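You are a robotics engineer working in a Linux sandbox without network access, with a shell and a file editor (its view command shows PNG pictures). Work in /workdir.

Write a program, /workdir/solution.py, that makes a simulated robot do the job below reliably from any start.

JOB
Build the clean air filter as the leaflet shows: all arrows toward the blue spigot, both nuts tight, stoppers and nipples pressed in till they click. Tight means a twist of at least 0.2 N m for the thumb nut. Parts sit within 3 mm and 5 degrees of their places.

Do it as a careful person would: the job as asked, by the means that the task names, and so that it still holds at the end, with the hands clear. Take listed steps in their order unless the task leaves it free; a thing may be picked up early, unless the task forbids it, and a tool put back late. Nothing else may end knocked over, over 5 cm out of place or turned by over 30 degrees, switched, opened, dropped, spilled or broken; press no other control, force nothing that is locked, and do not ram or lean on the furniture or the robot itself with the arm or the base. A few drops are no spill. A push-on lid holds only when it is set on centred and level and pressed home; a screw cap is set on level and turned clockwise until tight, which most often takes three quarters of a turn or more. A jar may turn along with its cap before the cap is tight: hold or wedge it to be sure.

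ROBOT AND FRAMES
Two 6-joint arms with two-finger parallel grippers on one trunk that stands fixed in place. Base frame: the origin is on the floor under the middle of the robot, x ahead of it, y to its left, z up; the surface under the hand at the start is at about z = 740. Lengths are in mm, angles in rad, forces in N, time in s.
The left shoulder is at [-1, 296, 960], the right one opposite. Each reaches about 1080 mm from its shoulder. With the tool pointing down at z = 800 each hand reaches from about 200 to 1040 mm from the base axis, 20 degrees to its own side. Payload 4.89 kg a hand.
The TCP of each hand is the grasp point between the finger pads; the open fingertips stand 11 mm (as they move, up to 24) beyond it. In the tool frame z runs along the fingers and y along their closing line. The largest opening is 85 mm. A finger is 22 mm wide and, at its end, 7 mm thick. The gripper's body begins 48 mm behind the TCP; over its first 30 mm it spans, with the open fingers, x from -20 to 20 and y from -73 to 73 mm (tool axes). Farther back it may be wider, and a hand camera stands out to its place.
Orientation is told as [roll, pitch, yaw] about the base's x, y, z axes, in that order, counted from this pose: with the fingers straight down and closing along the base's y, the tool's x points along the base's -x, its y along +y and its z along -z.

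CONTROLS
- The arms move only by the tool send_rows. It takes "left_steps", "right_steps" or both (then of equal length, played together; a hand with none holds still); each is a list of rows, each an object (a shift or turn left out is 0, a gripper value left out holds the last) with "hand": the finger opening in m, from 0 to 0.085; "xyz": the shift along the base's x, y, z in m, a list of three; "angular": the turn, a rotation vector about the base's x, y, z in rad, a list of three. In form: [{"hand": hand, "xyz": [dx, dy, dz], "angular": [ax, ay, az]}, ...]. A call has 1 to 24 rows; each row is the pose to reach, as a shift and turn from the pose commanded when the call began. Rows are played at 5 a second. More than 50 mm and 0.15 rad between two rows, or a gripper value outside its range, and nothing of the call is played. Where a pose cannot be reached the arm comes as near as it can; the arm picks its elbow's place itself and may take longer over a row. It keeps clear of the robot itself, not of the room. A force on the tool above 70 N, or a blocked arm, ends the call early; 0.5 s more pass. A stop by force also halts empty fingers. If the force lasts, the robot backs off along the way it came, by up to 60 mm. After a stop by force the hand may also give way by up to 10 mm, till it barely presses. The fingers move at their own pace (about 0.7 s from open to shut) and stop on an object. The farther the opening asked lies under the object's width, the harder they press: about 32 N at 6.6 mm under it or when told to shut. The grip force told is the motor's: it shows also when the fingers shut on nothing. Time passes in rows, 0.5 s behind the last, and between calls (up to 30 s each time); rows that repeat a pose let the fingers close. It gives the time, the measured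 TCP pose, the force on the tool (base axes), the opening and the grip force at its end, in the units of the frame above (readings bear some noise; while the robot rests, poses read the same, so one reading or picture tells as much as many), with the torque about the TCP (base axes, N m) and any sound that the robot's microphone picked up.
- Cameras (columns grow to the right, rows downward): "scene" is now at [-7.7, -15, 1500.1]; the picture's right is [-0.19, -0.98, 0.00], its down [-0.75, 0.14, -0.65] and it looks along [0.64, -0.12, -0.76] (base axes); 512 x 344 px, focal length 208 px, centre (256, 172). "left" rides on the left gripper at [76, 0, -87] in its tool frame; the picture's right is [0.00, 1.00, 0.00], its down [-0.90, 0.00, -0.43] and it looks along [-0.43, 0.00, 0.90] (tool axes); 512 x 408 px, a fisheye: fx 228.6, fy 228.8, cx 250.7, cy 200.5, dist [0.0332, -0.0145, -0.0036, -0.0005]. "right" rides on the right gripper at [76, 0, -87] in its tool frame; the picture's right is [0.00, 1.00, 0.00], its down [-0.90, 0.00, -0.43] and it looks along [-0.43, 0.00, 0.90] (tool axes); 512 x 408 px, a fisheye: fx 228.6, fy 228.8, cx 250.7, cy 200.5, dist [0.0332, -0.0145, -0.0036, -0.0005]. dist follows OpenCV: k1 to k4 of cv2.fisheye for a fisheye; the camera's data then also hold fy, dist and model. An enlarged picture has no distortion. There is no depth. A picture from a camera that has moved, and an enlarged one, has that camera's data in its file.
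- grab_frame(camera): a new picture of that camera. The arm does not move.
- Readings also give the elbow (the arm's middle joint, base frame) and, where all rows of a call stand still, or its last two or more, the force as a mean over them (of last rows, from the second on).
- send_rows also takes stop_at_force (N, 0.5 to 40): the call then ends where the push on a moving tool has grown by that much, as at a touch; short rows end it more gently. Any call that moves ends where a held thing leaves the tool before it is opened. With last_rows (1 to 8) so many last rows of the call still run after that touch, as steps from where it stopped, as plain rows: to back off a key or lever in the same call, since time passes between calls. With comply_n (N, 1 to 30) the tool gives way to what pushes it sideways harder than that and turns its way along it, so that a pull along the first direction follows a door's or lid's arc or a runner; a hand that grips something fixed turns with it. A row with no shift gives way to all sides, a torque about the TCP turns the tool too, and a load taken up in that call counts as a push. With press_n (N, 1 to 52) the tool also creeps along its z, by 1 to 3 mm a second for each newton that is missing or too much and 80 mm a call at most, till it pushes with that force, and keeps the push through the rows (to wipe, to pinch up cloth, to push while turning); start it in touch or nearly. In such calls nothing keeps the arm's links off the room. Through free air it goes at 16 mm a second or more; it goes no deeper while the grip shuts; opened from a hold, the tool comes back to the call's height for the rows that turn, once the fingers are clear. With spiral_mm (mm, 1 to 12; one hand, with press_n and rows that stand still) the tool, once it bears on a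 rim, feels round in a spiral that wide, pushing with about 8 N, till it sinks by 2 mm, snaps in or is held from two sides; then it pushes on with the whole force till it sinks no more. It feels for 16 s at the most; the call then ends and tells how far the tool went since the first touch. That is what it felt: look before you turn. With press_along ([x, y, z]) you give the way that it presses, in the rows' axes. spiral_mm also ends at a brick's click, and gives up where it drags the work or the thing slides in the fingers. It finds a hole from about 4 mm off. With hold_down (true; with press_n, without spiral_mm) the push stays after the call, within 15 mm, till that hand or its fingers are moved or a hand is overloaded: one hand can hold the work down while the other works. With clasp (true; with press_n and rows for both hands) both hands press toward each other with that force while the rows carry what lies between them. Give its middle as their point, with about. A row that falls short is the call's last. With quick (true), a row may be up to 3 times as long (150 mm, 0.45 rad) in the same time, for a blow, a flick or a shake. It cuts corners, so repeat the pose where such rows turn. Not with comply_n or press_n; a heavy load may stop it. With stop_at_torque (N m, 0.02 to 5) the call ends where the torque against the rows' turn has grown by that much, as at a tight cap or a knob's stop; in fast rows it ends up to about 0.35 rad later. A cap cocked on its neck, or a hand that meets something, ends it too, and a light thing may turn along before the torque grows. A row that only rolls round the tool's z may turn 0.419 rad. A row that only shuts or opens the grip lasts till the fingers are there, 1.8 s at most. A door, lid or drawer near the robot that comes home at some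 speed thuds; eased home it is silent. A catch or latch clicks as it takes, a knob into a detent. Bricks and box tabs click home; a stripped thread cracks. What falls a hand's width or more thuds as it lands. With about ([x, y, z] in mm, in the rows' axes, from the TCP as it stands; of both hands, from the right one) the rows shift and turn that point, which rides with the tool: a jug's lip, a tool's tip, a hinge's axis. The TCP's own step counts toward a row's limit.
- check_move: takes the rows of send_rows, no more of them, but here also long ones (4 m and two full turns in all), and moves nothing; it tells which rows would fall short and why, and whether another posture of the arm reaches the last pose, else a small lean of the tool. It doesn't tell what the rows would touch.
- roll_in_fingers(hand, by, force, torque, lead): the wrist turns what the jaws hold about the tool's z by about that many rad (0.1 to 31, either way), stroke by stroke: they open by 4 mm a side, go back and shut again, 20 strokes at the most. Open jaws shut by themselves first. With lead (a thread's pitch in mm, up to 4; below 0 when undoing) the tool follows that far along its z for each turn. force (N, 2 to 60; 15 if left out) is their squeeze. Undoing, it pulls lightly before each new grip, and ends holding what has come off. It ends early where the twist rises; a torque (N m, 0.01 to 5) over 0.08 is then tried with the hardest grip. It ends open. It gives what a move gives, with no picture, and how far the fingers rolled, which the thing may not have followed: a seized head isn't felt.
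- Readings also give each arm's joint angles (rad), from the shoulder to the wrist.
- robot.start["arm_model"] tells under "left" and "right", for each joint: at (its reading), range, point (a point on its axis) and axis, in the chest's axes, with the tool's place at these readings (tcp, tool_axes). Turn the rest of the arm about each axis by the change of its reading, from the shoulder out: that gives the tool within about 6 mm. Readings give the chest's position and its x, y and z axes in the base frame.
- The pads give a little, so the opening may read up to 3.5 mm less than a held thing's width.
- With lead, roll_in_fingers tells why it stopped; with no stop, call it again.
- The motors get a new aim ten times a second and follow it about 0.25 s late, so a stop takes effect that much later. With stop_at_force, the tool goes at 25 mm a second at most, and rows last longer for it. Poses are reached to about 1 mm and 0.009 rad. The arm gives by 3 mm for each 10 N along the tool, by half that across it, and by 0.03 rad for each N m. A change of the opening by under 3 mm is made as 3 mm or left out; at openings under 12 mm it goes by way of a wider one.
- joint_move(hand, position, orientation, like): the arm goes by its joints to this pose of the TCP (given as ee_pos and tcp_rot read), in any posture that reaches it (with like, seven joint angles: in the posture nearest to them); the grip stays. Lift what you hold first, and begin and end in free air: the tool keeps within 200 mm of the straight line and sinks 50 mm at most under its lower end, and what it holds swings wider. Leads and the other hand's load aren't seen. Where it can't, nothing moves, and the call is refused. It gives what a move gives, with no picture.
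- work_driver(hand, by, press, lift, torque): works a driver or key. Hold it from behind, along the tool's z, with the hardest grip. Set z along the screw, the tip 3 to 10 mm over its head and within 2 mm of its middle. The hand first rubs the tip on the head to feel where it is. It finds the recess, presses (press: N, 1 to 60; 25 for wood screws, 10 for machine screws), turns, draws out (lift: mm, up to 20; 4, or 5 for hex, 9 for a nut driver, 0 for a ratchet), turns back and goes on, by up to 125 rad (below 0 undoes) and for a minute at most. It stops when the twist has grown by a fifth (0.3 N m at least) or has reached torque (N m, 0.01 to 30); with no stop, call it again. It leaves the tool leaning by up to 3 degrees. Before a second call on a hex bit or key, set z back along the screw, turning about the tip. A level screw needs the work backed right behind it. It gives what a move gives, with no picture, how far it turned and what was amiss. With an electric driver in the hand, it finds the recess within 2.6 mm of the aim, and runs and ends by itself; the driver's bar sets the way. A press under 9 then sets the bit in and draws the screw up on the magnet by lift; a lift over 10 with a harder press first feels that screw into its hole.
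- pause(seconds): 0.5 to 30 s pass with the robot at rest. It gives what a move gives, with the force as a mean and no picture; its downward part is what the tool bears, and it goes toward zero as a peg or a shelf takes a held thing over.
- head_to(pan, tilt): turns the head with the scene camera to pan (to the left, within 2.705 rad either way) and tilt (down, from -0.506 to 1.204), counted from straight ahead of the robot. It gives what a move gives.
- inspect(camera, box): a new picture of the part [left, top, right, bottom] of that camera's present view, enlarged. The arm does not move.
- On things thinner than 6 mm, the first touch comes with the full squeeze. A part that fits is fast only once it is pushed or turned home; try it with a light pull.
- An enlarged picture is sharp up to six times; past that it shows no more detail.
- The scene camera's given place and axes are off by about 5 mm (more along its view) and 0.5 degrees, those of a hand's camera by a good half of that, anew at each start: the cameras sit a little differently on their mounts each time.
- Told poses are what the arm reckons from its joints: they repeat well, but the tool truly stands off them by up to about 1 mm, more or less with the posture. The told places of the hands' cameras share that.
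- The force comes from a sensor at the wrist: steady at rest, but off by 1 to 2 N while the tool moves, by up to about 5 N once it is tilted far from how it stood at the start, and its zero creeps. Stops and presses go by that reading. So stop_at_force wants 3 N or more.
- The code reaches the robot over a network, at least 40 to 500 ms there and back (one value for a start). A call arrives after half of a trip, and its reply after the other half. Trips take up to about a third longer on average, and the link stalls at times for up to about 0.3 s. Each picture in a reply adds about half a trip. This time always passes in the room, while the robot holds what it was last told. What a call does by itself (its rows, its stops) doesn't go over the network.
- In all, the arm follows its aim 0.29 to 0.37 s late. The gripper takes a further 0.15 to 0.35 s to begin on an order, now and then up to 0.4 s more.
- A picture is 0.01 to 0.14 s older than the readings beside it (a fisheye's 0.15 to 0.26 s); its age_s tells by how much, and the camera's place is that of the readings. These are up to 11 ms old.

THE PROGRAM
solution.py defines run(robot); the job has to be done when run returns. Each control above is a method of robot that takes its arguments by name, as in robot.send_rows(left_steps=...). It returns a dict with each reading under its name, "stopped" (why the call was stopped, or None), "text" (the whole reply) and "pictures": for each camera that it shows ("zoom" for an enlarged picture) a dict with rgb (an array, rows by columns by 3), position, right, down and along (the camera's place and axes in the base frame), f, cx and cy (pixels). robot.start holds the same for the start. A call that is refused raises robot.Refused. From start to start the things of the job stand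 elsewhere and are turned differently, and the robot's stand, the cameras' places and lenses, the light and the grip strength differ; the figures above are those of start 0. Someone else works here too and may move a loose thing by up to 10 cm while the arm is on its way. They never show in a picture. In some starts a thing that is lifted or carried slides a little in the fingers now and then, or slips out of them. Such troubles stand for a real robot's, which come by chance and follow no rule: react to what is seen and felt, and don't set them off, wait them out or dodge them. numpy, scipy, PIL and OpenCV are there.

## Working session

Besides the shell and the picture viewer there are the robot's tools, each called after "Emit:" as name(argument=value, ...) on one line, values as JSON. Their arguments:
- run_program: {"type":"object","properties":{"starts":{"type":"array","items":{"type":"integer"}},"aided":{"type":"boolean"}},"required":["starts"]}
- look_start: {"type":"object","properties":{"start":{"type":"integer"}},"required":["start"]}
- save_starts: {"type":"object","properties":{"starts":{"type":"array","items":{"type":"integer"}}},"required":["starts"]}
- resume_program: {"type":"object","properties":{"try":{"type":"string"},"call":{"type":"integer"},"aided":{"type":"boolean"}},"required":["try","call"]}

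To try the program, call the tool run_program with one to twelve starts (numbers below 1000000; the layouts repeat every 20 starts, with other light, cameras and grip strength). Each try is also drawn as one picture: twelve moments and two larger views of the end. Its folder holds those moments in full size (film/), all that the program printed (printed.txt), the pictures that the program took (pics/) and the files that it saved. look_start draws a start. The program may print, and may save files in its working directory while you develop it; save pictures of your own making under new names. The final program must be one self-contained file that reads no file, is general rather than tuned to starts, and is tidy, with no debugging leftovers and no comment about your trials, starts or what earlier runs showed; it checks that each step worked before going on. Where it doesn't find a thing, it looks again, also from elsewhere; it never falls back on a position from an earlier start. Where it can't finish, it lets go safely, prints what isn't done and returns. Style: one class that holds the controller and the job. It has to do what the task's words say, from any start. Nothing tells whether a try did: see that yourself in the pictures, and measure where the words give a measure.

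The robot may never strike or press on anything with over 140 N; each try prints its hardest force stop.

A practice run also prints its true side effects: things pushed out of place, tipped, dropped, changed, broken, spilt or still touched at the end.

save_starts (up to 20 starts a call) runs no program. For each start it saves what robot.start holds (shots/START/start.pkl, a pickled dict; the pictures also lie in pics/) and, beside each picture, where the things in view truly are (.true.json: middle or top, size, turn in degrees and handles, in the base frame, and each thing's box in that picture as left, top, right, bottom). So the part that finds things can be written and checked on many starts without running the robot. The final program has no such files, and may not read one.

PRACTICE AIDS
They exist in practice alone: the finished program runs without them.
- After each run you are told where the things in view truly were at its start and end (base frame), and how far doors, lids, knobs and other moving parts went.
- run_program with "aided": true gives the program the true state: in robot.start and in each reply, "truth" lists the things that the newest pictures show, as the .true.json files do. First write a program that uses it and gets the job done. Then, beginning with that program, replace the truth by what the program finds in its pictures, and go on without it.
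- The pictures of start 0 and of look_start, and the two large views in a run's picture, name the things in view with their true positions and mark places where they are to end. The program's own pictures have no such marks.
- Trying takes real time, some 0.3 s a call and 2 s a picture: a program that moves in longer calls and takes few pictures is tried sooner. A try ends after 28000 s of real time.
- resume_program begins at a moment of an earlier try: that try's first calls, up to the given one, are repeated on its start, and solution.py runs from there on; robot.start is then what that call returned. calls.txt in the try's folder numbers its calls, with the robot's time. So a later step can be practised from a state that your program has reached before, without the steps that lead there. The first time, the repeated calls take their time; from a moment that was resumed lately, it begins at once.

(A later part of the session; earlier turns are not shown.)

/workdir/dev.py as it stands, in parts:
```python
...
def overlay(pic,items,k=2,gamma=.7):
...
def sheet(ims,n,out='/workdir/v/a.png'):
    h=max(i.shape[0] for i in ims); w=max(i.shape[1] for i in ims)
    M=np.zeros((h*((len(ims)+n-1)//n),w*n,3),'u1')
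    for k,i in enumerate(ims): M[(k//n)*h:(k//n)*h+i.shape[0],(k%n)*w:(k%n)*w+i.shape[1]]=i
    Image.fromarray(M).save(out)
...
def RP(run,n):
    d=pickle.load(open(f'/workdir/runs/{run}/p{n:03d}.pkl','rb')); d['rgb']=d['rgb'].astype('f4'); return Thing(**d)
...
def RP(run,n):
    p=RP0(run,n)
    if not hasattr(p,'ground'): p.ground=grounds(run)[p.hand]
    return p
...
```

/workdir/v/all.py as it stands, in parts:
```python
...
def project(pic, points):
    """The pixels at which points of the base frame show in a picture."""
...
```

Emit:
run_program(starts=[400,401,402,403,404,405,406,408,412,415,416,418], aided=true)

```text
start 400: the program ran to its end; ended at 1439 s after 582 calls; force stops 0; side effects: none; picture: runs/015_start400/film.png
truly, at the start (base frame, mm): filter housing middle [715.0, -126.0, 783.0], turned -90.0 degrees; mesh guard middle [809.0, -261.0, 770.0], turned -28.0 degrees; coarse cartridge middle [790.0, 159.0, 770.0], turned 138.0 degrees; medium cartridge middle [588.0, -522.0, 770.0], turned 95.0 degrees; fine cartridge middle [784.0, 252.0, 770.0], turned -85.0 degrees; carbon cartridge middle [615.0, -404.0, 770.0], turned -173.0 degrees; absolute cartridge middle [513.0, 101.0, 770.0], turned -88.0 degrees; safety cartridge middle [674.0, -449.0, 770.0], turned 40.0 degrees; flow straightener middle [629.0, 106.0, 770.0], turned -12.0 degrees; housing cover middle [514.0, -121.0, 755.0], turned -92.0 degrees; blanking stopper middle [487.0, -370.0, 748.0], turned -51.0 degrees; blanking stopper middle [874.0, -410.0, 748.0], turned -24.0 degrees; pressure nipple middle [547.0, -401.0, 748.0], turned 82.0 degrees; pressure nipple middle [610.0, 245.0, 748.0], turned 55.0 degrees; blanking stopper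 middle [504.0, -434.0, 748.0], turned -75.0 degrees; thumb nut middle [434.0, -132.0, 747.0], turned -75.0 degrees
truly, at the end (base frame, mm): filter housing middle [714.0, -126.0, 783.0], turned -90.0 degrees; mesh guard middle [714.0, 8.0, 778.0], turned -90.0 degrees; coarse cartridge middle [714.0, -31.0, 778.0], turned -90.0 degrees; medium cartridge middle [714.0, -68.0, 778.0], turned -90.0 degrees; fine cartridge middle [714.0, -107.0, 778.0], turned -90.0 degrees; carbon cartridge middle [714.0, -145.0, 778.0], turned -90.0 degrees; absolute cartridge middle [714.0, -183.0, 778.0], turned -91.0 degrees; safety cartridge middle [714.0, -221.0, 778.0], turned -90.0 degrees; flow straightener middle [714.0, -259.0, 778.0], turned -91.0 degrees; housing cover middle [714.0, -126.0, 824.0], turned -90.0 degrees; blanking stopper middle [714.0, -12.0, 820.0], turned 140.0 degrees; blanking stopper middle [714.0, -240.0, 820.0], turned -53.0 degrees; pressure nipple middle [714.0, -164.0, 828.0], turned -96.0 degrees; pressure nipple middle [714.0, -202.0, 828.0], turned 98.0 degrees; blanking stopper middle [714.0, -50.0, 820.0], turned -89.0 degrees; thumb nut middle [714.0, 51.0, 824.0], turned 13.0 degrees
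thumb nut: the held thing left the tool (injected)
stopper: the fingers did not close on it
stopper: the held thing left the tool (injected)
stopper: it is no longer where it was
blue nipple: the held thing left the tool (injected)
blue nipple: it slipped out of the fingers
blue nipple: stopped in row 10 (right hand): the held thing left the tool; the commanded pose is now the measured one
The filter is built.

start 401: the program ran to its end; ended at 2693 s after 928 calls; force stops 0; side effects: fb red on the floor; picture: runs/015_start401/film.png
truly, at the start (base frame, mm): filter housing middle [700.0, -80.0, 783.0], turned -90.0 degrees; mesh guard middle [631.0, -330.0, 770.0], turned -114.0 degrees; coarse cartridge middle [461.0, 252.0, 770.0], turned -173.0 degrees; medium cartridge middle [716.0, -344.0, 770.0], turned -152.0 degrees; fine cartridge middle [784.0, 69.0, 770.0], turned 25.0 degrees; carbon cartridge middle [747.0, -445.0, 770.0], turned -143.0 degrees; absolute cartridge middle [597.0, 153.0, 770.0], turned -119.0 degrees; safety cartridge middle [573.0, -517.0, 770.0], turned 85.0 degrees; flow straightener middle [805.0, 224.0, 770.0], turned 66.0 degrees; housing cover middle [505.0, -96.0, 755.0], turned -91.0 degrees; blanking stopper middle [583.0, -404.0, 748.0], turned 154.0 degrees; blanking stopper middle [632.0, 51.0, 748.0], turned 20.0 degrees; pressure nipple middle [741.0, 199.0, 748.0], turned -123.0 degrees; pressure nipple middle [790.0, -57.0, 748.0], turned 77.0 degrees; blanking stopper middle [429.0, -137.0, 748.0], turned -85.0 degrees; thumb nut middle [878.0, 183.0, 747.0], turned -68.0 degrees
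truly, at the end (base frame, mm): filter housing middle [697.0, -81.0, 783.0], turned -90.0 degrees; mesh guard middle [697.0, 53.0, 778.0], turned -90.0 degrees; coarse cartridge middle [697.0, 14.0, 778.0], turned -90.0 degrees; medium cartridge middle [697.0, -24.0, 778.0], turned -90.0 degrees; fine cartridge middle [697.0, -62.0, 778.0], turned -90.0 degrees; carbon cartridge middle [698.0, -100.0, 778.0], turned -89.0 degrees; absolute cartridge middle [698.0, -138.0, 778.0], turned -90.0 degrees; safety cartridge middle [698.0, -176.0, 778.0], turned -90.0 degrees; flow straightener middle [699.0, -214.0, 778.0], turned -90.0 degrees; housing cover middle [697.0, -81.0, 824.0], turned -90.0 degrees; blanking stopper middle [696.0, 33.0, 820.0], turned 139.0 degrees; pressure nipple middle [773.0, 392.0, 8.0], turned 80.0 degrees; blanking stopper middle [697.0, -195.0, 820.0], turned 0.0 degrees; thumb nut middle [696.0, 96.0, 824.0], turned -86.0 degrees; thumb nut middle [699.0, -258.0, 824.0], turned 155.0 degrees
thumb nut: stopped in row 13 (left hand): the held thing left the tool; the commanded pose is now the measured one
stopper: the held thing left the tool (injected)
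stopper: it is not seen between the fingers
stopper: it is not seen between the fingers
stopper: it is not seen between the fingers
stopper: it is not seen between the fingers
stopper: it is not seen between the fingers
stopper: it is not seen between the fingers
stopper: stopped in row 17 (right hand): the held thing left the tool; the commanded pose is now the measured one
red nipple: stopped in row 12 (right hand): the held thing left the tool; the commanded pose is now the measured one
red nipple: the held thing left the tool (injected)
the red nipple was not found
Not done: red nipple, blue nipple

start 402: the program ran to its end; ended at 1194 s after 438 calls; force stops 0; side effects: none; picture: runs/015_start402/film.png
truly, at the start (base frame, mm): filter housing middle [700.0, -130.0, 783.0], turned -90.0 degrees; mesh guard middle [578.0, -301.0, 770.0], turned 120.0 degrees; coarse cartridge middle [704.0, 171.0, 770.0], turned -32.0 degrees; medium cartridge middle [498.0, -551.0, 770.0], turned 64.0 degrees; fine cartridge middle [858.0, 191.0, 770.0], turned 133.0 degrees; carbon cartridge middle [565.0, -422.0, 770.0], turned -108.0 degrees; absolute cartridge middle [504.0, 208.0, 770.0], turned -120.0 degrees; safety cartridge middle [714.0, -535.0, 770.0], turned 119.0 degrees; flow straightener middle [801.0, 6.0, 770.0], turned 169.0 degrees; housing cover middle [448.0, -222.0, 755.0], turned -87.0 degrees; blanking stopper middle [523.0, -44.0, 748.0], turned 149.0 degrees; blanking stopper middle [653.0, 124.0, 748.0], turned 4.0 degrees; pressure nipple middle [509.0, 46.0, 748.0], turned -135.0 degrees; pressure nipple middle [611.0, 85.0, 748.0], turned -84.0 degrees; blanking stopper middle [797.0, -239.0, 748.0], turned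 -134.0 degrees; thumb nut middle [565.0, 126.0, 747.0], turned 65.0 degrees
truly, at the end (base frame, mm): filter housing middle [699.0, -130.0, 783.0], turned -90.0 degrees; mesh guard middle [699.0, 3.0, 778.0], turned -90.0 degrees; coarse cartridge middle [699.0, -35.0, 778.0], turned -90.0 degrees; medium cartridge middle [700.0, -73.0, 778.0], turned -90.0 degrees; fine cartridge middle [699.0, -110.0, 778.0], turned -90.0 degrees; carbon cartridge middle [699.0, -149.0, 778.0], turned -90.0 degrees; absolute cartridge middle [699.0, -187.0, 778.0], turned -90.0 degrees; safety cartridge middle [699.0, -224.0, 778.0], turned -90.0 degrees; flow straightener middle [700.0, -263.0, 778.0], turned -90.0 degrees; housing cover middle [700.0, -130.0, 824.0], turned -90.0 degrees; blanking stopper middle [699.0, -54.0, 820.0], turned -167.0 degrees; blanking stopper middle [699.0, -16.0, 820.0], turned 129.0 degrees; pressure nipple middle [700.0, -168.0, 828.0], turned -89.0 degrees; pressure nipple middle [700.0, -206.0, 828.0], turned -101.0 degrees; blanking stopper middle [700.0, -244.0, 820.0], turned -59.0 degrees; thumb nut middle [699.0, 47.0, 824.0], turned -48.0 degrees
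thumb nut: it is no longer where it was
stopper: the held thing left the tool (injected)
stopper: stopped in row 10 (right hand): the held thing left the tool; the commanded pose is now the measured one
The filter is built.

start 403: the program ran to its end; ended at 1416 s after 500 calls; force stops 0; side effects: none; picture: runs/015_start403/film.png
truly, at the start (base frame, mm): filter housing middle [654.0, -76.0, 783.0], turned -90.0 degrees; mesh guard middle [555.0, -484.0, 770.0], turned 52.0 degrees; coarse cartridge middle [571.0, 341.0, 770.0], turned -109.0 degrees; medium cartridge middle [507.0, -316.0, 770.0], turned -142.0 degrees; fine cartridge middle [753.0, -64.0, 770.0], turned -165.0 degrees; carbon cartridge middle [394.0, -308.0, 770.0], turned -70.0 degrees; absolute cartridge middle [571.0, 197.0, 770.0], turned 178.0 degrees; safety cartridge middle [678.0, -411.0, 770.0], turned 167.0 degrees; flow straightener middle [689.0, 252.0, 770.0], turned -2.0 degrees; housing cover middle [420.0, -71.0, 755.0], turned -94.0 degrees; blanking stopper middle [753.0, 167.0, 748.0], turned 11.0 degrees; blanking stopper middle [530.0, -217.0, 748.0], turned 139.0 degrees; pressure nipple middle [545.0, 109.0, 748.0], turned 172.0 degrees; pressure nipple middle [736.0, 107.0, 748.0], turned -172.0 degrees; blanking stopper middle [799.0, -356.0, 748.0], turned -60.0 degrees; thumb nut middle [750.0, 348.0, 747.0], turned -55.0 degrees
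truly, at the end (base frame, mm): filter housing middle [654.0, -77.0, 783.0], turned -90.0 degrees; mesh guard middle [655.0, 56.0, 778.0], turned -91.0 degrees; fine cartridge middle [654.0, -58.0, 778.0], turned -90.0 degrees; carbon cartridge middle [654.0, -96.0, 778.0], turned -91.0 degrees; absolute cartridge middle [653.0, -134.0, 778.0], turned -90.0 degrees; safety cartridge middle [653.0, -172.0, 778.0], turned -91.0 degrees; flow straightener middle [653.0, -210.0, 778.0], turned -90.0 degrees; housing cover middle [653.0, -78.0, 824.0], turned -90.0 degrees; blanking stopper middle [652.0, -192.0, 820.0], turned -30.0 degrees; pressure nipple middle [653.0, -116.0, 828.0], turned -90.0 degrees; pressure nipple middle [653.0, -154.0, 828.0], turned -30.0 degrees; thumb nut middle [655.0, 100.0, 824.0], turned 174.0 degrees; thumb nut middle [653.0, -254.0, 824.0], turned -169.0 degrees
fine cartridge: the held thing left the tool (injected)
stopper: the fingers did not close on it
stopper: the held thing left the tool (injected)
blue nipple: the held thing left the tool (injected)
The filter is built.

start 404: the program ran to its end; ended at 274 s after 132 calls; force stops 0; side effects: none; picture: runs/015_start404/film.png
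truly, at the start (base frame, mm): filter housing middle [750.0, -80.0, 783.0], turned -90.0 degrees; mesh guard middle [626.0, -470.0, 770.0], turned 101.0 degrees; coarse cartridge middle [559.0, 196.0, 770.0], turned 53.0 degrees; medium cartridge middle [700.0, -407.0, 770.0], turned -28.0 degrees; fine cartridge middle [481.0, 72.0, 770.0], turned 118.0 degrees; carbon cartridge middle [692.0, -483.0, 770.0], turned -35.0 degrees; absolute cartridge middle [943.0, 332.0, 770.0], turned 58.0 degrees; safety cartridge middle [856.0, -341.0, 770.0], turned -162.0 degrees; flow straightener middle [839.0, -179.0, 770.0], turned 25.0 degrees; housing cover middle [535.0, -160.0, 755.0], turned 80.0 degrees; blanking stopper middle [693.0, -337.0, 748.0], turned 139.0 degrees; blanking stopper middle [618.0, 181.0, 748.0], turned 125.0 degrees; pressure nipple middle [642.0, -262.0, 748.0], turned 101.0 degrees; pressure nipple middle [731.0, 194.0, 748.0], turned 179.0 degrees; blanking stopper middle [855.0, -233.0, 748.0], turned 18.0 degrees; thumb nut middle [587.0, 318.0, 747.0], turned 57.0 degrees
truly, at the end (base frame, mm): filter housing middle [750.0, -80.0, 783.0], turned -90.0 degrees; mesh guard middle [853.0, 243.0, 748.0], turned -135.0 degrees; coarse cartridge middle [559.0, 196.0, 770.0], turned 53.0 degrees; medium cartridge middle [700.0, -407.0, 770.0], turned -28.0 degrees; fine cartridge middle [481.0, 72.0, 770.0], turned 118.0 degrees; carbon cartridge middle [692.0, -483.0, 770.0], turned -35.0 degrees; absolute cartridge middle [943.0, 332.0, 770.0], turned 58.0 degrees; flow straightener middle [839.0, -179.0, 770.0], turned 25.0 degrees; housing cover middle [535.0, -160.0, 755.0], turned 80.0 degrees; blanking stopper middle [693.0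, -337.0, 748.0], turned 139.0 degrees; blanking stopper middle [618.0, 181.0, 748.0], turned 125.0 degrees; pressure nipple middle [642.0, -262.0, 748.0], turned 101.0 degrees; pressure nipple middle [731.0, 194.0, 748.0], turned 179.0 degrees; blanking stopper middle [855.0, -233.0, 748.0], turned 18.0 degrees; thumb nut middle [587.0, 318.0, 747.0], turned 57.0 degrees; thumb nut middle [665.0, 96.0, 747.0], turned -37.0 degrees
mesh guard: the held thing left the tool (injected)
mesh guard: the right arm has no clear way
mesh guard: the right arm has no clear way
mesh guard: the right arm has no clear way
mesh guard: the right arm has no clear way
mesh guard: the right arm has no clear way
mesh guard: the right arm has no clear way
mesh guard: the right arm has no clear way
mesh guard: the right arm has no clear way
mesh guard: the right arm has no clear way
mesh guard: the right arm has no clear way
mesh guard: the right arm has no clear way
gave up on the mesh guard
the right arm has no clear way
Not done: mesh guard, coarse cartridge, medium cartridge, fine cartridge, carbon cartridge, absolute cartridge, safety cartridge, flow straightener, cover, thumb nut, thumb nut, stopper, stopper, stopper, red nipple, blue nipple

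start 405: the program ran to its end; ended at 1385 s after 513 calls; force stops 0; side effects: none; picture: runs/015_start405/film.png
truly, at the start (base frame, mm): filter housing middle [707.0, -141.0, 783.0], turned -92.0 degrees; mesh guard middle [824.0, -526.0, 770.0], turned -164.0 degrees; coarse cartridge middle [611.0, 232.0, 770.0], turned -135.0 degrees; medium cartridge middle [683.0, -494.0, 770.0], turned 85.0 degrees; fine cartridge middle [526.0, 149.0, 770.0], turned 101.0 degrees; carbon cartridge middle [556.0, -352.0, 770.0], turned -101.0 degrees; absolute cartridge middle [586.0, 90.0, 770.0], turned 167.0 degrees; safety cartridge middle [591.0, -280.0, 770.0], turned 126.0 degrees; flow straightener middle [721.0, 300.0, 770.0], turned 133.0 degrees; housing cover middle [500.0, -130.0, 755.0], turned -90.0 degrees; blanking stopper middle [806.0, -315.0, 748.0], turned -52.0 degrees; blanking stopper middle [528.0, -408.0, 748.0], turned 112.0 degrees; pressure nipple middle [718.0, -410.0, 748.0], turned 64.0 degrees; pressure nipple middle [476.0, 106.0, 748.0], turned -42.0 degrees; blanking stopper middle [658.0, -392.0, 748.0], turned 174.0 degrees; thumb nut middle [429.0, 18.0, 747.0], turned -10.0 degrees
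truly, at the end (base frame, mm): filter housing middle [707.0, -140.0, 783.0], turned -93.0 degrees; coarse cartridge middle [712.0, -45.0, 778.0], turned -93.0 degrees; medium cartridge middle [711.0, -83.0, 778.0], turned -93.0 degrees; fine cartridge middle [708.0, -121.0, 778.0], turned -93.0 degrees; carbon cartridge middle [707.0, -159.0, 778.0], turned -93.0 degrees; absolute cartridge middle [705.0, -198.0, 778.0], turned -93.0 degrees; safety cartridge middle [703.0, -235.0, 778.0], turned -93.0 degrees; flow straightener middle [701.0, -273.0, 778.0], turned -93.0 degrees; housing cover middle [707.0, -140.0, 824.0], turned -93.0 degrees; blanking stopper middle [713.0, -26.0, 820.0], turned 111.0 degrees; blanking stopper middle [702.0, -254.0, 820.0], turned 89.0 degrees; pressure nipple middle [705.0, -178.0, 828.0], turned -81.0 degrees; pressure nipple middle [704.0, -216.0, 828.0], turned -94.0 degrees; blanking stopper middle [711.0, -64.0, 820.0], turned 142.0 degrees; thumb nut middle [716.0, 36.0, 824.0], turned -124.0 degrees; thumb nut middle [699.0, -317.0, 824.0], turned -76.0 degrees
flow straightener: the held thing left the tool (injected)
thumb nut: the held thing left the tool (injected)
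stopper: the held thing left the tool (injected)
The filter is built.

start 406: the program ran to its end; ended at 1407 s after 494 calls; force stops 1, the hardest at 70 N; side effects: none; picture: runs/015_start406/film.png
truly, at the start (base frame, mm): filter housing middle [700.0, -80.0, 783.0], turned -90.0 degrees; mesh guard middle [617.0, -492.0, 770.0], turned 108.0 degrees; coarse cartridge middle [605.0, 251.0, 770.0], turned 36.0 degrees; medium cartridge middle [814.0, -370.0, 770.0], turned 99.0 degrees; fine cartridge middle [761.0, 239.0, 770.0], turned -26.0 degrees; carbon cartridge middle [500.0, -394.0, 770.0], turned 134.0 degrees; absolute cartridge middle [448.0, 108.0, 770.0], turned -172.0 degrees; safety cartridge middle [779.0, -151.0, 770.0], turned 11.0 degrees; flow straightener middle [786.0, -27.0, 770.0], turned 178.0 degrees; housing cover middle [513.0, -92.0, 755.0], turned -90.0 degrees; blanking stopper middle [517.0, -327.0, 748.0], turned -157.0 degrees; blanking stopper middle [566.0, -422.0, 748.0], turned -50.0 degrees; pressure nipple middle [695.0, 193.0, 748.0], turned -170.0 degrees; pressure nipple middle [799.0, 81.0, 748.0], turned 62.0 degrees; blanking stopper middle [604.0, -343.0, 748.0], turned -179.0 degrees; thumb nut middle [615.0, 153.0, 747.0], turned 72.0 degrees
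truly, at the end (base frame, mm): filter housing middle [700.0, -80.0, 783.0], turned -90.0 degrees; mesh guard middle [701.0, 53.0, 778.0], turned -90.0 degrees; coarse cartridge middle [701.0, 15.0, 778.0], turned -90.0 degrees; medium cartridge middle [701.0, -23.0, 778.0], turned -91.0 degrees; fine cartridge middle [700.0, -61.0, 778.0], turned -90.0 degrees; carbon cartridge middle [700.0, -99.0, 778.0], turned -90.0 degrees; absolute cartridge middle [700.0, -137.0, 778.0], turned -90.0 degrees; safety cartridge middle [700.0, -175.0, 778.0], turned -90.0 degrees; flow straightener middle [700.0, -213.0, 778.0], turned -90.0 degrees; housing cover middle [700.0, -80.0, 824.0], turned -90.0 degrees; blanking stopper middle [701.0, -4.0, 820.0], turned -150.0 degrees; blanking stopper middle [699.0, -194.0, 820.0], turned 109.0 degrees; pressure nipple middle [700.0, -118.0, 828.0], turned -112.0 degrees; pressure nipple middle [700.0, -156.0, 828.0], turned 79.0 degrees; blanking stopper middle [701.0, 34.0, 820.0], turned -174.0 degrees; thumb nut middle [701.0, 97.0, 824.0], turned 123.0 degrees
coarse cartridge: the held thing left the tool (injected)
thumb nut: the held thing left the tool (injected)
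blue nipple: the held thing left the tool (injected)
blue nipple: the fingers did not close on it
blue nipple: the fingers did not close on it
The filter is built.

start 408: the program ran to its end; ended at 1495 s after 594 calls; force stops 0; side effects: none; picture: runs/015_start408/film.png
truly, at the start (base frame, mm): filter housing middle [738.0, -147.0, 783.0], turned -89.0 degrees; mesh guard middle [483.0, -224.0, 770.0], turned 158.0 degrees; coarse cartridge middle [516.0, 181.0, 770.0], turned -41.0 degrees; medium cartridge middle [639.0, -528.0, 770.0], turned 67.0 degrees; fine cartridge middle [796.0, 116.0, 770.0], turned -139.0 degrees; carbon cartridge middle [862.0, -464.0, 770.0], turned 57.0 degrees; absolute cartridge middle [589.0, 187.0, 770.0], turned -106.0 degrees; safety cartridge middle [737.0, -555.0, 770.0], turned 119.0 degrees; flow straightener middle [684.0, 154.0, 770.0], turned -78.0 degrees; housing cover middle [550.0, -130.0, 755.0], turned -90.0 degrees; blanking stopper middle [809.0, -396.0, 748.0], turned 50.0 degrees; blanking stopper middle [733.0, 112.0, 748.0], turned -68.0 degrees; pressure nipple middle [477.0, -88.0, 748.0], turned 133.0 degrees; pressure nipple middle [829.0, -33.0, 748.0], turned 92.0 degrees; blanking stopper middle [568.0, -357.0, 748.0], turned -33.0 degrees; thumb nut middle [707.0, 253.0, 747.0], turned -177.0 degrees
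truly, at the end (base frame, mm): filter housing middle [738.0, -147.0, 783.0], turned -89.0 degrees; mesh guard middle [735.0, -14.0, 778.0], turned -89.0 degrees; coarse cartridge middle [736.0, -52.0, 778.0], turned -89.0 degrees; medium cartridge middle [737.0, -90.0, 778.0], turned -89.0 degrees; fine cartridge middle [738.0, -128.0, 778.0], turned -89.0 degrees; carbon cartridge middle [738.0, -166.0, 778.0], turned -89.0 degrees; absolute cartridge middle [739.0, -204.0, 778.0], turned -89.0 degrees; safety cartridge middle [739.0, -242.0, 778.0], turned -89.0 degrees; flow straightener middle [740.0, -280.0, 778.0], turned -89.0 degrees; housing cover middle [738.0, -147.0, 824.0], turned -89.0 degrees; blanking stopper middle [736.0, -71.0, 820.0], turned -155.0 degrees; blanking stopper middle [736.0, -33.0, 820.0], turned 107.0 degrees; pressure nipple middle [739.0, -185.0, 828.0], turned -89.0 degrees; pressure nipple middle [739.0, -223.0, 828.0], turned -171.0 degrees; blanking stopper middle [740.0, -261.0, 820.0], turned 110.0 degrees; thumb nut middle [741.0, -324.0, 824.0], turned -128.0 degrees
fine cartridge: the held thing left the tool (injected)
thumb nut: the held thing left the tool (injected)
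stopper: the held thing left the tool (injected)
blue nipple: the held thing left the tool (injected)
The filter is built.

start 412: the program ran to its end; ended at 1227 s after 474 calls; force stops 0; side effects: none; picture: runs/015_start412/film.png
truly, at the start (base frame, mm): filter housing middle [600.0, -180.0, 783.0], turned -90.0 degrees; mesh guard middle [618.0, -610.0, 770.0], turned -156.0 degrees; coarse cartridge middle [576.0, 249.0, 770.0], turned 3.0 degrees; medium cartridge middle [662.0, -513.0, 770.0], turned -170.0 degrees; fine cartridge middle [710.0, 37.0, 770.0], turned 65.0 degrees; carbon cartridge middle [549.0, -474.0, 770.0], turned -125.0 degrees; absolute cartridge middle [734.0, 104.0, 770.0], turned -14.0 degrees; safety cartridge middle [420.0, -531.0, 770.0], turned -64.0 degrees; flow straightener middle [446.0, 7.0, 770.0], turned -90.0 degrees; housing cover middle [402.0, -262.0, 755.0], turned 88.0 degrees; blanking stopper middle [331.0, -219.0, 748.0], turned -164.0 degrees; blanking stopper middle [530.0, -360.0, 748.0], turned -70.0 degrees; pressure nipple middle [726.0, -452.0, 748.0], turned 66.0 degrees; pressure nipple middle [532.0, -135.0, 748.0], turned 48.0 degrees; blanking stopper middle [471.0, -459.0, 748.0], turned -64.0 degrees; thumb nut middle [707.0, -138.0, 747.0], turned 175.0 degrees
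truly, at the end (base frame, mm): filter housing middle [600.0, -180.0, 783.0], turned -90.0 degrees; mesh guard middle [600.0, -47.0, 778.0], turned -90.0 degrees; coarse cartridge middle [600.0, -85.0, 778.0], turned -89.0 degrees; medium cartridge middle [600.0, -123.0, 778.0], turned -90.0 degrees; fine cartridge middle [600.0, -161.0, 778.0], turned -90.0 degrees; carbon cartridge middle [600.0, -198.0, 778.0], turned -90.0 degrees; absolute cartridge middle [600.0, -236.0, 778.0], turned -90.0 degrees; safety cartridge middle [600.0, -275.0, 778.0], turned -90.0 degrees; flow straightener middle [600.0, -313.0, 778.0], turned -90.0 degrees; housing cover middle [600.0, -180.0, 824.0], turned -90.0 degrees; blanking stopper middle [600.0, -104.0, 820.0], turned -169.0 degrees; blanking stopper middle [599.0, -66.0, 820.0], turned -149.0 degrees; pressure nipple middle [600.0, -218.0, 828.0], turned -87.0 degrees; pressure nipple middle [601.0, -256.0, 828.0], turned -37.0 degrees; blanking stopper middle [601.0, -294.0, 820.0], turned 120.0 degrees; thumb nut middle [600.0, -3.0, 824.0], turned 62.0 degrees
mesh guard: it is not seen in its place
coarse cartridge: the held thing left the tool (injected)
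stopper: the held thing left the tool (injected)
blue nipple: the held thing left the tool (injected)
blue nipple: it slipped out of the fingers
blue nipple: it slipped out of the fingers
The filter is built.

start 415: the program ran to its end; ended at 1210 s after 463 calls; force stops 0; side effects: none; picture: runs/015_start415/film.png
truly, at the start (base frame, mm): filter housing middle [750.0, -80.0, 783.0], turned -90.0 degrees; mesh guard middle [858.0, -232.0, 770.0], turned 177.0 degrees; coarse cartridge middle [752.0, 386.0, 770.0], turned 62.0 degrees; medium cartridge middle [608.0, -306.0, 770.0], turned -68.0 degrees; fine cartridge middle [788.0, 280.0, 770.0], turned -3.0 degrees; carbon cartridge middle [850.0, -138.0, 770.0], turned 66.0 degrees; absolute cartridge middle [629.0, 64.0, 770.0], turned -71.0 degrees; safety cartridge middle [843.0, -391.0, 770.0], turned -106.0 degrees; flow straightener middle [662.0, 184.0, 770.0], turned 0.0 degrees; housing cover middle [540.0, -62.0, 755.0], turned -90.0 degrees; blanking stopper middle [629.0, -254.0, 748.0], turned 103.0 degrees; blanking stopper middle [677.0, -221.0, 748.0], turned -105.0 degrees; pressure nipple middle [521.0, 187.0, 748.0], turned 161.0 degrees; thumb nut middle [563.0, 266.0, 747.0], turned -43.0 degrees; thumb nut middle [526.0, -344.0, 747.0], turned 99.0 degrees; parts block middle [642.0, -80.0, 748.0], turned -90.0 degrees
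truly, at the end (base frame, mm): filter housing middle [750.0, -79.0, 783.0], turned -90.0 degrees; mesh guard middle [749.0, 53.0, 778.0], turned -90.0 degrees; coarse cartridge middle [750.0, 16.0, 778.0], turned -90.0 degrees; medium cartridge middle [750.0, -23.0, 778.0], turned -90.0 degrees; fine cartridge middle [749.0, -60.0, 778.0], turned -90.0 degrees; carbon cartridge middle [750.0, -98.0, 778.0], turned -90.0 degrees; absolute cartridge middle [750.0, -136.0, 778.0], turned -90.0 degrees; safety cartridge middle [749.0, -174.0, 778.0], turned -90.0 degrees; flow straightener middle [750.0, -212.0, 778.0], turned -90.0 degrees; housing cover middle [749.0, -80.0, 824.0], turned -90.0 degrees; blanking stopper middle [749.0, -194.0, 820.0], turned -56.0 degrees; blanking stopper middle [749.0, -4.0, 820.0], turned -80.0 degrees; pressure nipple middle [749.0, -118.0, 828.0], turned 154.0 degrees; pressure nipple middle [749.0, -156.0, 828.0], turned -91.0 degrees; blanking stopper middle [749.0, 34.0, 820.0], turned 41.0 degrees; thumb nut middle [750.0, 98.0, 824.0], turned -23.0 degrees
thumb nut: the held thing left the tool (injected)
thumb nut: it is no longer where it was
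stopper: the held thing left the tool (injected)
red nipple: the held thing left the tool (injected)
The filter is built.

start 416: the program ran to its end; ended at 1391 s after 513 calls; force stops 0; side effects: none; picture: runs/015_start416/film.png
truly, at the start (base frame, mm): filter housing middle [700.0, -80.0, 783.0], turned -90.0 degrees; mesh guard middle [709.0, -452.0, 770.0], turned -17.0 degrees; coarse cartridge middle [592.0, 128.0, 770.0], turned 157.0 degrees; medium cartridge middle [781.0, -105.0, 770.0], turned -176.0 degrees; fine cartridge middle [452.0, 261.0, 770.0], turned -28.0 degrees; carbon cartridge middle [592.0, -445.0, 770.0], turned -154.0 degrees; absolute cartridge middle [529.0, 203.0, 770.0], turned -47.0 degrees; safety cartridge middle [772.0, -382.0, 770.0], turned 164.0 degrees; flow straightener middle [745.0, 208.0, 770.0], turned -171.0 degrees; housing cover middle [482.0, -97.0, 755.0], turned -95.0 degrees; blanking stopper middle [696.0, 182.0, 748.0], turned -115.0 degrees; blanking stopper middle [787.0, 35.0, 748.0], turned -40.0 degrees; pressure nipple middle [556.0, -107.0, 748.0], turned 111.0 degrees; pressure nipple middle [627.0, 5.0, 748.0], turned -123.0 degrees; blanking stopper middle [659.0, -422.0, 748.0], turned -20.0 degrees; thumb nut middle [697.0, 374.0, 747.0], turned -146.0 degrees
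truly, at the end (base frame, mm): filter housing middle [699.0, -80.0, 783.0], turned -90.0 degrees; fine cartridge middle [699.0, -61.0, 778.0], turned -90.0 degrees; carbon cartridge middle [699.0, -98.0, 778.0], turned -90.0 degrees; absolute cartridge middle [699.0, -137.0, 778.0], turned -90.0 degrees; safety cartridge middle [699.0, -175.0, 778.0], turned -90.0 degrees; flow straightener middle [699.0, -213.0, 778.0], turned -91.0 degrees; housing cover middle [699.0, -79.0, 824.0], turned -90.0 degrees; pressure nipple middle [699.0, -117.0, 828.0], turned -75.0 degrees; pressure nipple middle [699.0, -155.0, 828.0], turned 11.0 degrees; blanking stopper middle [699.0, -193.0, 820.0], turned 138.0 degrees; thumb nut middle [699.0, -257.0, 824.0], turned 43.0 degrees; thumb nut middle [699.0, 97.0, 824.0], turned -135.0 degrees
thumb nut: the held thing left the tool (injected)
thumb nut: it is no longer where it was
thumb nut: the fingers did not close on it
stopper: the held thing left the tool (injected)
blue nipple: the held thing left the tool (injected)
The filter is built.

start 418: the program ran to its end; ended at 2380 s after 787 calls; force stops 0; side effects: none; picture: runs/015_start418/film.png
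truly, at the start (base frame, mm): filter housing middle [750.0, -80.0, 783.0], turned -90.0 degrees; mesh guard middle [649.0, -249.0, 770.0], turned 58.0 degrees; coarse cartridge middle [708.0, 209.0, 770.0], turned -121.0 degrees; medium cartridge middle [666.0, -455.0, 770.0], turned 40.0 degrees; fine cartridge middle [621.0, 152.0, 770.0], turned -14.0 degrees; carbon cartridge middle [928.0, -365.0, 770.0], turned -94.0 degrees; absolute cartridge middle [857.0, 341.0, 770.0], turned 38.0 degrees; safety cartridge middle [905.0, -483.0, 770.0], turned 107.0 degrees; flow straightener middle [844.0, 114.0, 770.0], turned 40.0 degrees; housing cover middle [558.0, -111.0, 755.0], turned -90.0 degrees; blanking stopper middle [677.0, -132.0, 748.0], turned 1.0 degrees; blanking stopper middle [727.0, -365.0, 748.0], turned -7.0 degrees; pressure nipple middle [603.0, -440.0, 748.0], turned 73.0 degrees; pressure nipple middle [810.0, 216.0, 748.0], turned -57.0 degrees; blanking stopper middle [484.0, -82.0, 748.0], turned -39.0 degrees; thumb nut middle [488.0, 239.0, 747.0], turned -158.0 degrees
truly, at the end (base frame, mm): filter housing middle [749.0, -80.0, 783.0], turned -90.0 degrees; mesh guard middle [749.0, 53.0, 778.0], turned -90.0 degrees; coarse cartridge middle [750.0, 15.0, 778.0], turned -90.0 degrees; medium cartridge middle [749.0, -23.0, 778.0], turned -90.0 degrees; fine cartridge middle [749.0, -61.0, 778.0], turned -90.0 degrees; carbon cartridge middle [750.0, -99.0, 778.0], turned -90.0 degrees; absolute cartridge middle [750.0, -137.0, 778.0], turned -90.0 degrees; safety cartridge middle [749.0, -175.0, 778.0], turned -90.0 degrees; flow straightener middle [749.0, -213.0, 778.0], turned -90.0 degrees; housing cover middle [749.0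, -80.0, 824.0], turned -90.0 degrees; blanking stopper middle [750.0, 34.0, 820.0], turned -18.0 degrees; blanking stopper middle [748.0, -194.0, 820.0], turned 108.0 degrees; pressure nipple middle [645.0, -378.0, 758.0], turned -157.0 degrees; pressure nipple middle [810.0, 216.0, 748.0], turned -57.0 degrees; blanking stopper middle [749.0, -4.0, 820.0], turned -71.0 degrees; thumb nut middle [749.0, -257.0, 824.0], turned 74.0 degrees
carbon cartridge: the held thing left the tool (injected)
safety cartridge: it is no longer where it was
thumb nut: the held thing left the tool (injected)
thumb nut: the fingers did not close on it
stopper: the held thing left the tool (injected)
red nipple: the held thing left the tool (injected)
the red nipple was not found
Not done: red nipple, blue nipple
```

```bash
cd /workdir; cut -c1-230 runs/015_start404/log.txt | head -60
```

```text
  [9] #17 t29 calibrate left 0.91 d [ 0.71 -0.77 -1.01] r [ 0.16 -0.15  0.06] 
  [14] #29 t56 calibrate right 0.89 d [ 0.7  -0.71 -2.02] r [-0.32 -0.14 -0.03] 
table (801.3,-76.6,740.0) yaw -0.2 up [0. 0. 1.]
housing (749.9,-79.7,808.1) yaw -90.1 up [0. 0. 1.]
block (642.3,-79.8,756.0) yaw 89.9 up [0. 0. 1.]
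leaflet (913.2,-156.3,744.0) yaw 0.3 up [0.48 0.   0.88]
SURVEY BEGIN [14] lost_at None ['mesh guard', 'coarse cartridge', 'medium cartridge', 'fine cartridge', 'carbon cartridge', 'absolute cartridge', 'safety cartridge', 'flow straightener', 'cover', 'thumb nut', 'stopper', 'red nippl
  [15] #31 t59 relocate cover 0.76 d [0. 0. 0.] r [0. 0. 0.] (534.9,-159.8,748.0) yaw 79.8 up [0. 0. 1.]
SURVEY t 99.4 [22] cover 535,-160 1.00; flow st 839,-178 0.91; safety  856,-341 0.87; medium  700,-407 0.85; carbon  692,-483 0.84; mesh gu 626,-470 0.83; absolut 942,332 0.82; coarse  560,197 0.79; fine ca 481,73 0.76; stopper 69
PLAN mesh guard at [ 626.   -469.61  770.  ] up [0. 0. 1.] right w55.0 o69.0 tilt 15>15 cam low cost 7.0 relay [ 590.18 -435.93  770.  ] 1.4s #46
  [23] #49 t112 confirm cartridge fill 1.00 [ 0.11 -0.1   0.25 -0.34] 0.65 d [-0.36  0.64  0.  ] r [0.  0.  0.2] 
  [23] #54 t120 grasp cartridge 55.10 d [ 0.01 -0.03  0.07] r [ 0.36 -0.1   0.33] 
  [24] #57 t126 grip cartridge 0.81 d [-0.92 -0.19  0.76] r [0.07 0.01 0.19] 
PLAN mesh guard at [ 590.18 -435.93  770.  ] up [0. 0. 1.] right w16.0 o30.0 tilt 15>15 cam low cost 5.3 direct 0.1s #61
  [25] #63 t138 confirm cartridge fill 1.00 [ 0.09 -0.09  0.25 -0.32] 0.82 d [-0.21  1.42  0.  ] r [0.   0.   0.06] 
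  [25] #67 t144 grasp cartridge 15.90 d [-0.21  0.07 -0.59] r [-0.05  0.05 -0.05] 
INJECT cartridge row 2/23 tool (625.1,-323.9,855.8) yaw 76.7 up [-0.09 -0.14 -0.98]
TROUBLE [26] #71 t150.3 mesh guard: the held thing left the tool (injected); tool (625.1,-323.9,855.8) yaw 76.7 up [-0.09 -0.14 -0.98] w 0.0
  [27] #74 t156 seat housing 0.88 d [-0.18 -0.06  0.  ] r [ 0.    0.   -0.02] 
  [28] #75 t156 seated cartridge fill 1.00 unl 0.57 0.28 d [0.05 0.25 0.12] r [ 0.    0.   -0.01] 
SURVEY BEGIN [28] lost_at [ 625.1 -323.9  885.6] ['mesh guard']
LOOKFALLEN [30] [ 625.1 -323.9  740. ] ['mesh guard']
  [33] #85 t176 fallen cartridge 0.79 d [ 618.59 -454.16  746.01] r [100.77 -41.85 100.77] (618.6,-454.2,746.0) yaw -82.5 up [ 0.71 -0.71 -0.  ]
  [36] #92 t208 examine cartridge 0.81 d [ 0.75 -0.33  1.36] r [-0.  -0.   0.3] (619.3,-454.5,747.4) yaw 138.1 up [ 0.71 -0.7  -0.  ]
  [36] #92 t208 fallen cartridge 0.62 d [ 436.74 -270.83  730.84] r [153.65   8.13 -41.39] (436.7,-270.8,730.8) yaw 0.2 up [-0.47 -0.37 -0.81]
SURVEY t 207.7 [36] cover 535,-160 1.00; flow st 839,-178 0.91; safety  856,-341 0.87; medium  700,-407 0.85; carbon  692,-483 0.84; absolut 942,332 0.82; coarse  560,197 0.79; fine ca 481,73 0.76; stopper 690,-335 0.85; stopper 6
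PLAN mesh guard at [ 619.34 -454.48  747.37] up [ 0.71 -0.7  -0.  ] right w55.0 o69.0 tilt 30>30 cam high cost 10.2 relay [852.32 243.24 748.  ] 1.6s #92
  [37] #95 t220 confirm cartridge fill 1.00 [ 0.09 -0.11   nan   nan] 0.66 d [-0.13  0.12  0.  ] r [ 0.   -0.    0.25] 
  [37] #98 t228 grasp cartridge 55.10 d [0.12 0.15 0.77] r [-0.16  0.12  0.05] 
  [38] #103 t246 grip cartridge 0.85 d [ 0.49 -0.06  0.52] r [-0.04  1.16  0.09] 
PLAN mesh guard at [852.32 243.24 748.  ] up [0.71 0.71 0.  ] left w60.0 o74.0 tilt 0>0 cam low cost 4.7 relay [852.32 243.24 748.  ] 1.2s #109
TROUBLE [39] #110 t255.3 mesh guard: the right arm has no clear way; tool (845.0,237.1,826.0) yaw 45.5 up [ 0.35  0.34 -0.88] w 68.9
TROUBLE [40] #112 t258.0 mesh guard: the right arm has no clear way; tool (845.0,236.6,856.1) yaw 45.5 up [ 0.35  0.34 -0.88] w 68.9
TROUBLE [41] #114 t259.6 mesh guard: the right arm has no clear way; tool (845.1,236.9,885.9) yaw 45.5 up [ 0.35  0.34 -0.88] w 68.9
TROUBLE [42] #116 t261.2 mesh guard: the right arm has no clear way; tool (844.1,235.9,916.1) yaw 45.5 up [ 0.35  0.34 -0.88] w 68.9
   #117 t262.4 send_rows ['right hand out of reach, approached as far as the arm can: row 1 (row 1: joint 3 at its end (1 is at the shoulder); short by 8.0 mm and 0.0 rad)']
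TROUBLE [43] #118 t262.4 mesh guard: the right arm has no clear way; tool (843.1,235.3,923.1) yaw 45.5 up [ 0.35  0.34 -0.88] w 68.9
   #119 t263.7 send_rows ['right hand out of reach, approached as far as the arm can: row 2 (row 2: joint 3 at its end (1 is at the shoulder); short by 15.0 mm and 0.0 rad)']
TROUBLE [44] #120 t263.7 mesh guard: the right arm has no clear way; tool (842.0,234.5,937.8) yaw 45.0 up [ 0.35  0.34 -0.87] w 68.9
   #121 t265.1 send_rows ['right hand out of reach, approached as far as the arm can: row 2 (row 2: joint 3 at its end (1 is at the shoulder); short by 15.0 mm and 0.0 rad)']
TROUBLE [45] #122 t265.1 mesh guard: the right arm has no clear way; tool (840.6,233.5,952.5) yaw 45.0 up [ 0.35  0.34 -0.87] w 68.9
   #123 t266.4 send_rows ['right hand out of reach, approached as far as the arm can: row 2 (row 2: joint 3 at its end (1 is at the shoulder); short by 16.0 mm and 0.0 rad)']
TROUBLE [46] #124 t266.4 mesh guard: the right arm has no clear way; tool (839.1,231.9,967.0) yaw 45.0 up [ 0.35  0.34 -0.87] w 68.9
   #125 t267.8 send_rows ['right hand out of reach, approached as far as the arm can: row 2 (row 2: joint 3 at its end (1 is at the shoulder); short by 16.0 mm and 0.0 rad)']
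TROUBLE [47] #126 t267.8 mesh guard: the right arm has no clear way; tool (837.6,230.1,981.9) yaw 45.1 up [ 0.36  0.34 -0.87] w 68.9
   #127 t269.1 send_rows ['right hand out of reach, approached as far as the arm can: row 2 (row 2: joint 3 at its end (1 is at the shoulder); short by 16.0 mm and 0.0 rad)']
TROUBLE [48] #128 t269.1 mesh guard: the right arm has no clear way; tool (835.4,229.1,996.0) yaw 45.1 up [ 0.36  0.35 -0.87] w 68.9
   #129 t270.5 send_rows ['right hand out of reach, approached as far as the arm can: row 2 (row 2: joint 3 at its end (1 is at the shoulder); short by 16.0 mm and 0.0 rad)']
TROUBLE [49] #130 t270.5 mesh guard: the right arm has no clear way; tool (834.2,227.6,1010.4) yaw 45.1 up [ 0.37  0.35 -0.86] w 68.9
   #131 t271.7 send_rows ['right hand out of reach, approached as far as the arm can: row 1 (row 1: joint 3 at its end (1 is at the shoulder); short by 11.0 mm and 0.0 rad)']
END t 273.6 fitted 0 cpu 48.016114177
```

```bash
cd /workdir && grep -n "red nipple" runs/015_start418/log.txt | head -3; awk '/PLAN red nipple/{f=1} f' runs/015_start418/log.txt | cut -c1-230 | head -50
```

```text
7:SURVEY BEGIN [14] lost_at None ['mesh guard', 'coarse cartridge', 'medium cartridge', 'fine cartridge', 'carbon cartridge', 'absolute cartridge', 'safety cartridge', 'flow straightener', 'cover', 'thumb nut', 'stopper', 'red nipple', 'blue nipple']
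203:PLAN red nipple at [ 599.69 -449.34  748.  ] up [ 0.29  0.96 -0.  ] right w16 o30 tilt 40>50 cam high cost 10.5 direct 0.3s #504
207:TROUBLE [134] #516 t1474.7 red nipple: the held thing left the tool (injected); tool (585.3,-390.0,820.4) yaw 73.4 up [-0.19 -0.61 -0.77] w 0.0
PLAN red nipple at [ 599.69 -449.34  748.  ] up [ 0.29  0.96 -0.  ] right w16 o30 tilt 40>50 cam high cost 10.5 direct 0.3s #504
  [133] #507 t1458 confirm nipple fill 0.89 [ 1.26 -0.17 -0.25   nan] 0.77 d [0.58 0.53 0.  ] r [-0.    0.   -0.17] 
  [133] #512 t1469 grasp nipple 16.00 d [ 0.3   0.   -0.26] r [0.12 0.38 0.12] 
INJECT nipple row 0/28 tool (585.3,-390.0,820.4) yaw 73.4 up [-0.19 -0.61 -0.77]
TROUBLE [134] #516 t1474.7 red nipple: the held thing left the tool (injected); tool (585.3,-390.0,820.4) yaw 73.4 up [-0.19 -0.61 -0.77] w 0.0
  [135] #519 t1480 seat cover 0.82 d [-0.11  0.42  0.  ] r [0.   0.   0.07] 
  [136] #520 t1480 seated nipple fill 0.43 unl 0.77 0.73 d [0.06 1.2  0.01] r [ 0.  0. -0.] 
SURVEY BEGIN [136] lost_at [ 585.4 -390.   850.4] ['red nipple']
LOOKFALLEN [138] [ 585.4 -390.   740. ] ['red nipple']
LOOKFALLEN [165] [ 565.57 -430.31  740.  ] ['red nipple']
LOOKFALLEN [168] [ 514.83 -489.68  740.  ] ['red nipple']
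LOOKFALLEN [171] [ 517.43 -279.7   740.  ] ['red nipple']
LOOKFALLEN [175] [ 679.81 -491.73  740.  ] ['red nipple']
LOOKFALLEN [177] [ 682.42 -281.75  740.  ] ['red nipple']
LOOKFALLEN [181] [ 568.55 -190.33  740.  ] ['red nipple']
LOOKFALLEN [185] [ 795.55 -433.17  740.  ] ['red nipple']
LOOKFALLEN [188] [ 798.53 -193.19  740.  ] ['red nipple']
LOOKFALLEN [192] [ 884.8  -494.28  740.  ] ['red nipple']
LOOKFALLEN [194] [ 887.41 -284.3   740.  ] ['red nipple']
LOOKFALLEN [198] [520.04 -69.72 740.  ] ['red nipple']
LOOKFALLEN [202] [685.03 -71.77 740.  ] ['red nipple']
LOOKFALLEN [206] [ 995.53 -435.65  740.  ] ['red nipple']
LOOKFALLEN [208] [890.01 -74.31 740.  ] ['red nipple']
LOOKFALLEN [212] [571.53  49.65 740.  ] ['red nipple']
LOOKFALLEN [216] [801.51  46.8  740.  ] ['red nipple']
LOOKFALLEN [220] [522.65 140.27 740.  ] ['red nipple']
LOOKFALLEN [224] [687.64 138.22 740.  ] ['red nipple']
LOOKFALLEN [228] [892.62 135.67 740.  ] ['red nipple']
LOOKFALLEN [231] [574.51 289.63 740.  ] ['red nipple']
LOOKFALLEN [235] [804.49 286.78 740.  ] ['red nipple']
LOOKFALLEN [239] [525.26 350.25 740.  ] ['red nipple']
LOOKFALLEN [243] [690.25 348.2  740.  ] ['red nipple']
LOOKFALLEN [247] [1004.48  284.29  740.  ] ['red nipple']
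LOOKFALLEN [249] [895.23 345.65 740.  ] ['red nipple']
SURVEY t 2363.9 [252] blue ni 805,226 0.82 MISSING ['red nipple']
END t 2379.7 fitted 14 cpu 354.710254597
```

```bash
cd /workdir && cat > t21.py <<'E'
from dev import *
run='015_start418'
ims=[]
for n in (137,138,139,140,141,165):
    p=RP(run,n); 
    t=[t for t in p.truth if 'nipple' in t['name']]; print(n,p.radius,[(x['centre'],x['tilt']) for x in t])
    uv=project(p,np.array([645,-378,758.])).astype(int); im=overlay(p,[],1)
    c=im[max(uv[1]-60,0):uv[1]+60,max(uv[0]-60,0):uv[0]+60]; ims.append(c.repeat(3,0).repeat(3,1))
sheet(ims,3)
E
python t21.py
```

```text
137 180 [([645.0, -378.0, 758.0], 0), ([810.0, 216.0, 748.0], 90)]
138 130 [([645.0, -378.0, 758.0], 0), ([810.0, 216.0, 748.0], 90)]
139 130 [([645.0, -378.0, 758.0], 0), ([810.0, 216.0, 748.0], 90)]
140 130 [([645.0, -378.0, 758.0], 0), ([810.0, 216.0, 748.0], 90)]
141 180 [([645.0, -378.0, 758.0], 0), ([810.0, 216.0, 748.0], 90)]
165 130 [([645.0, -378.0, 758.0], 0), ([810.0, 216.0, 748.0], 90)]
```

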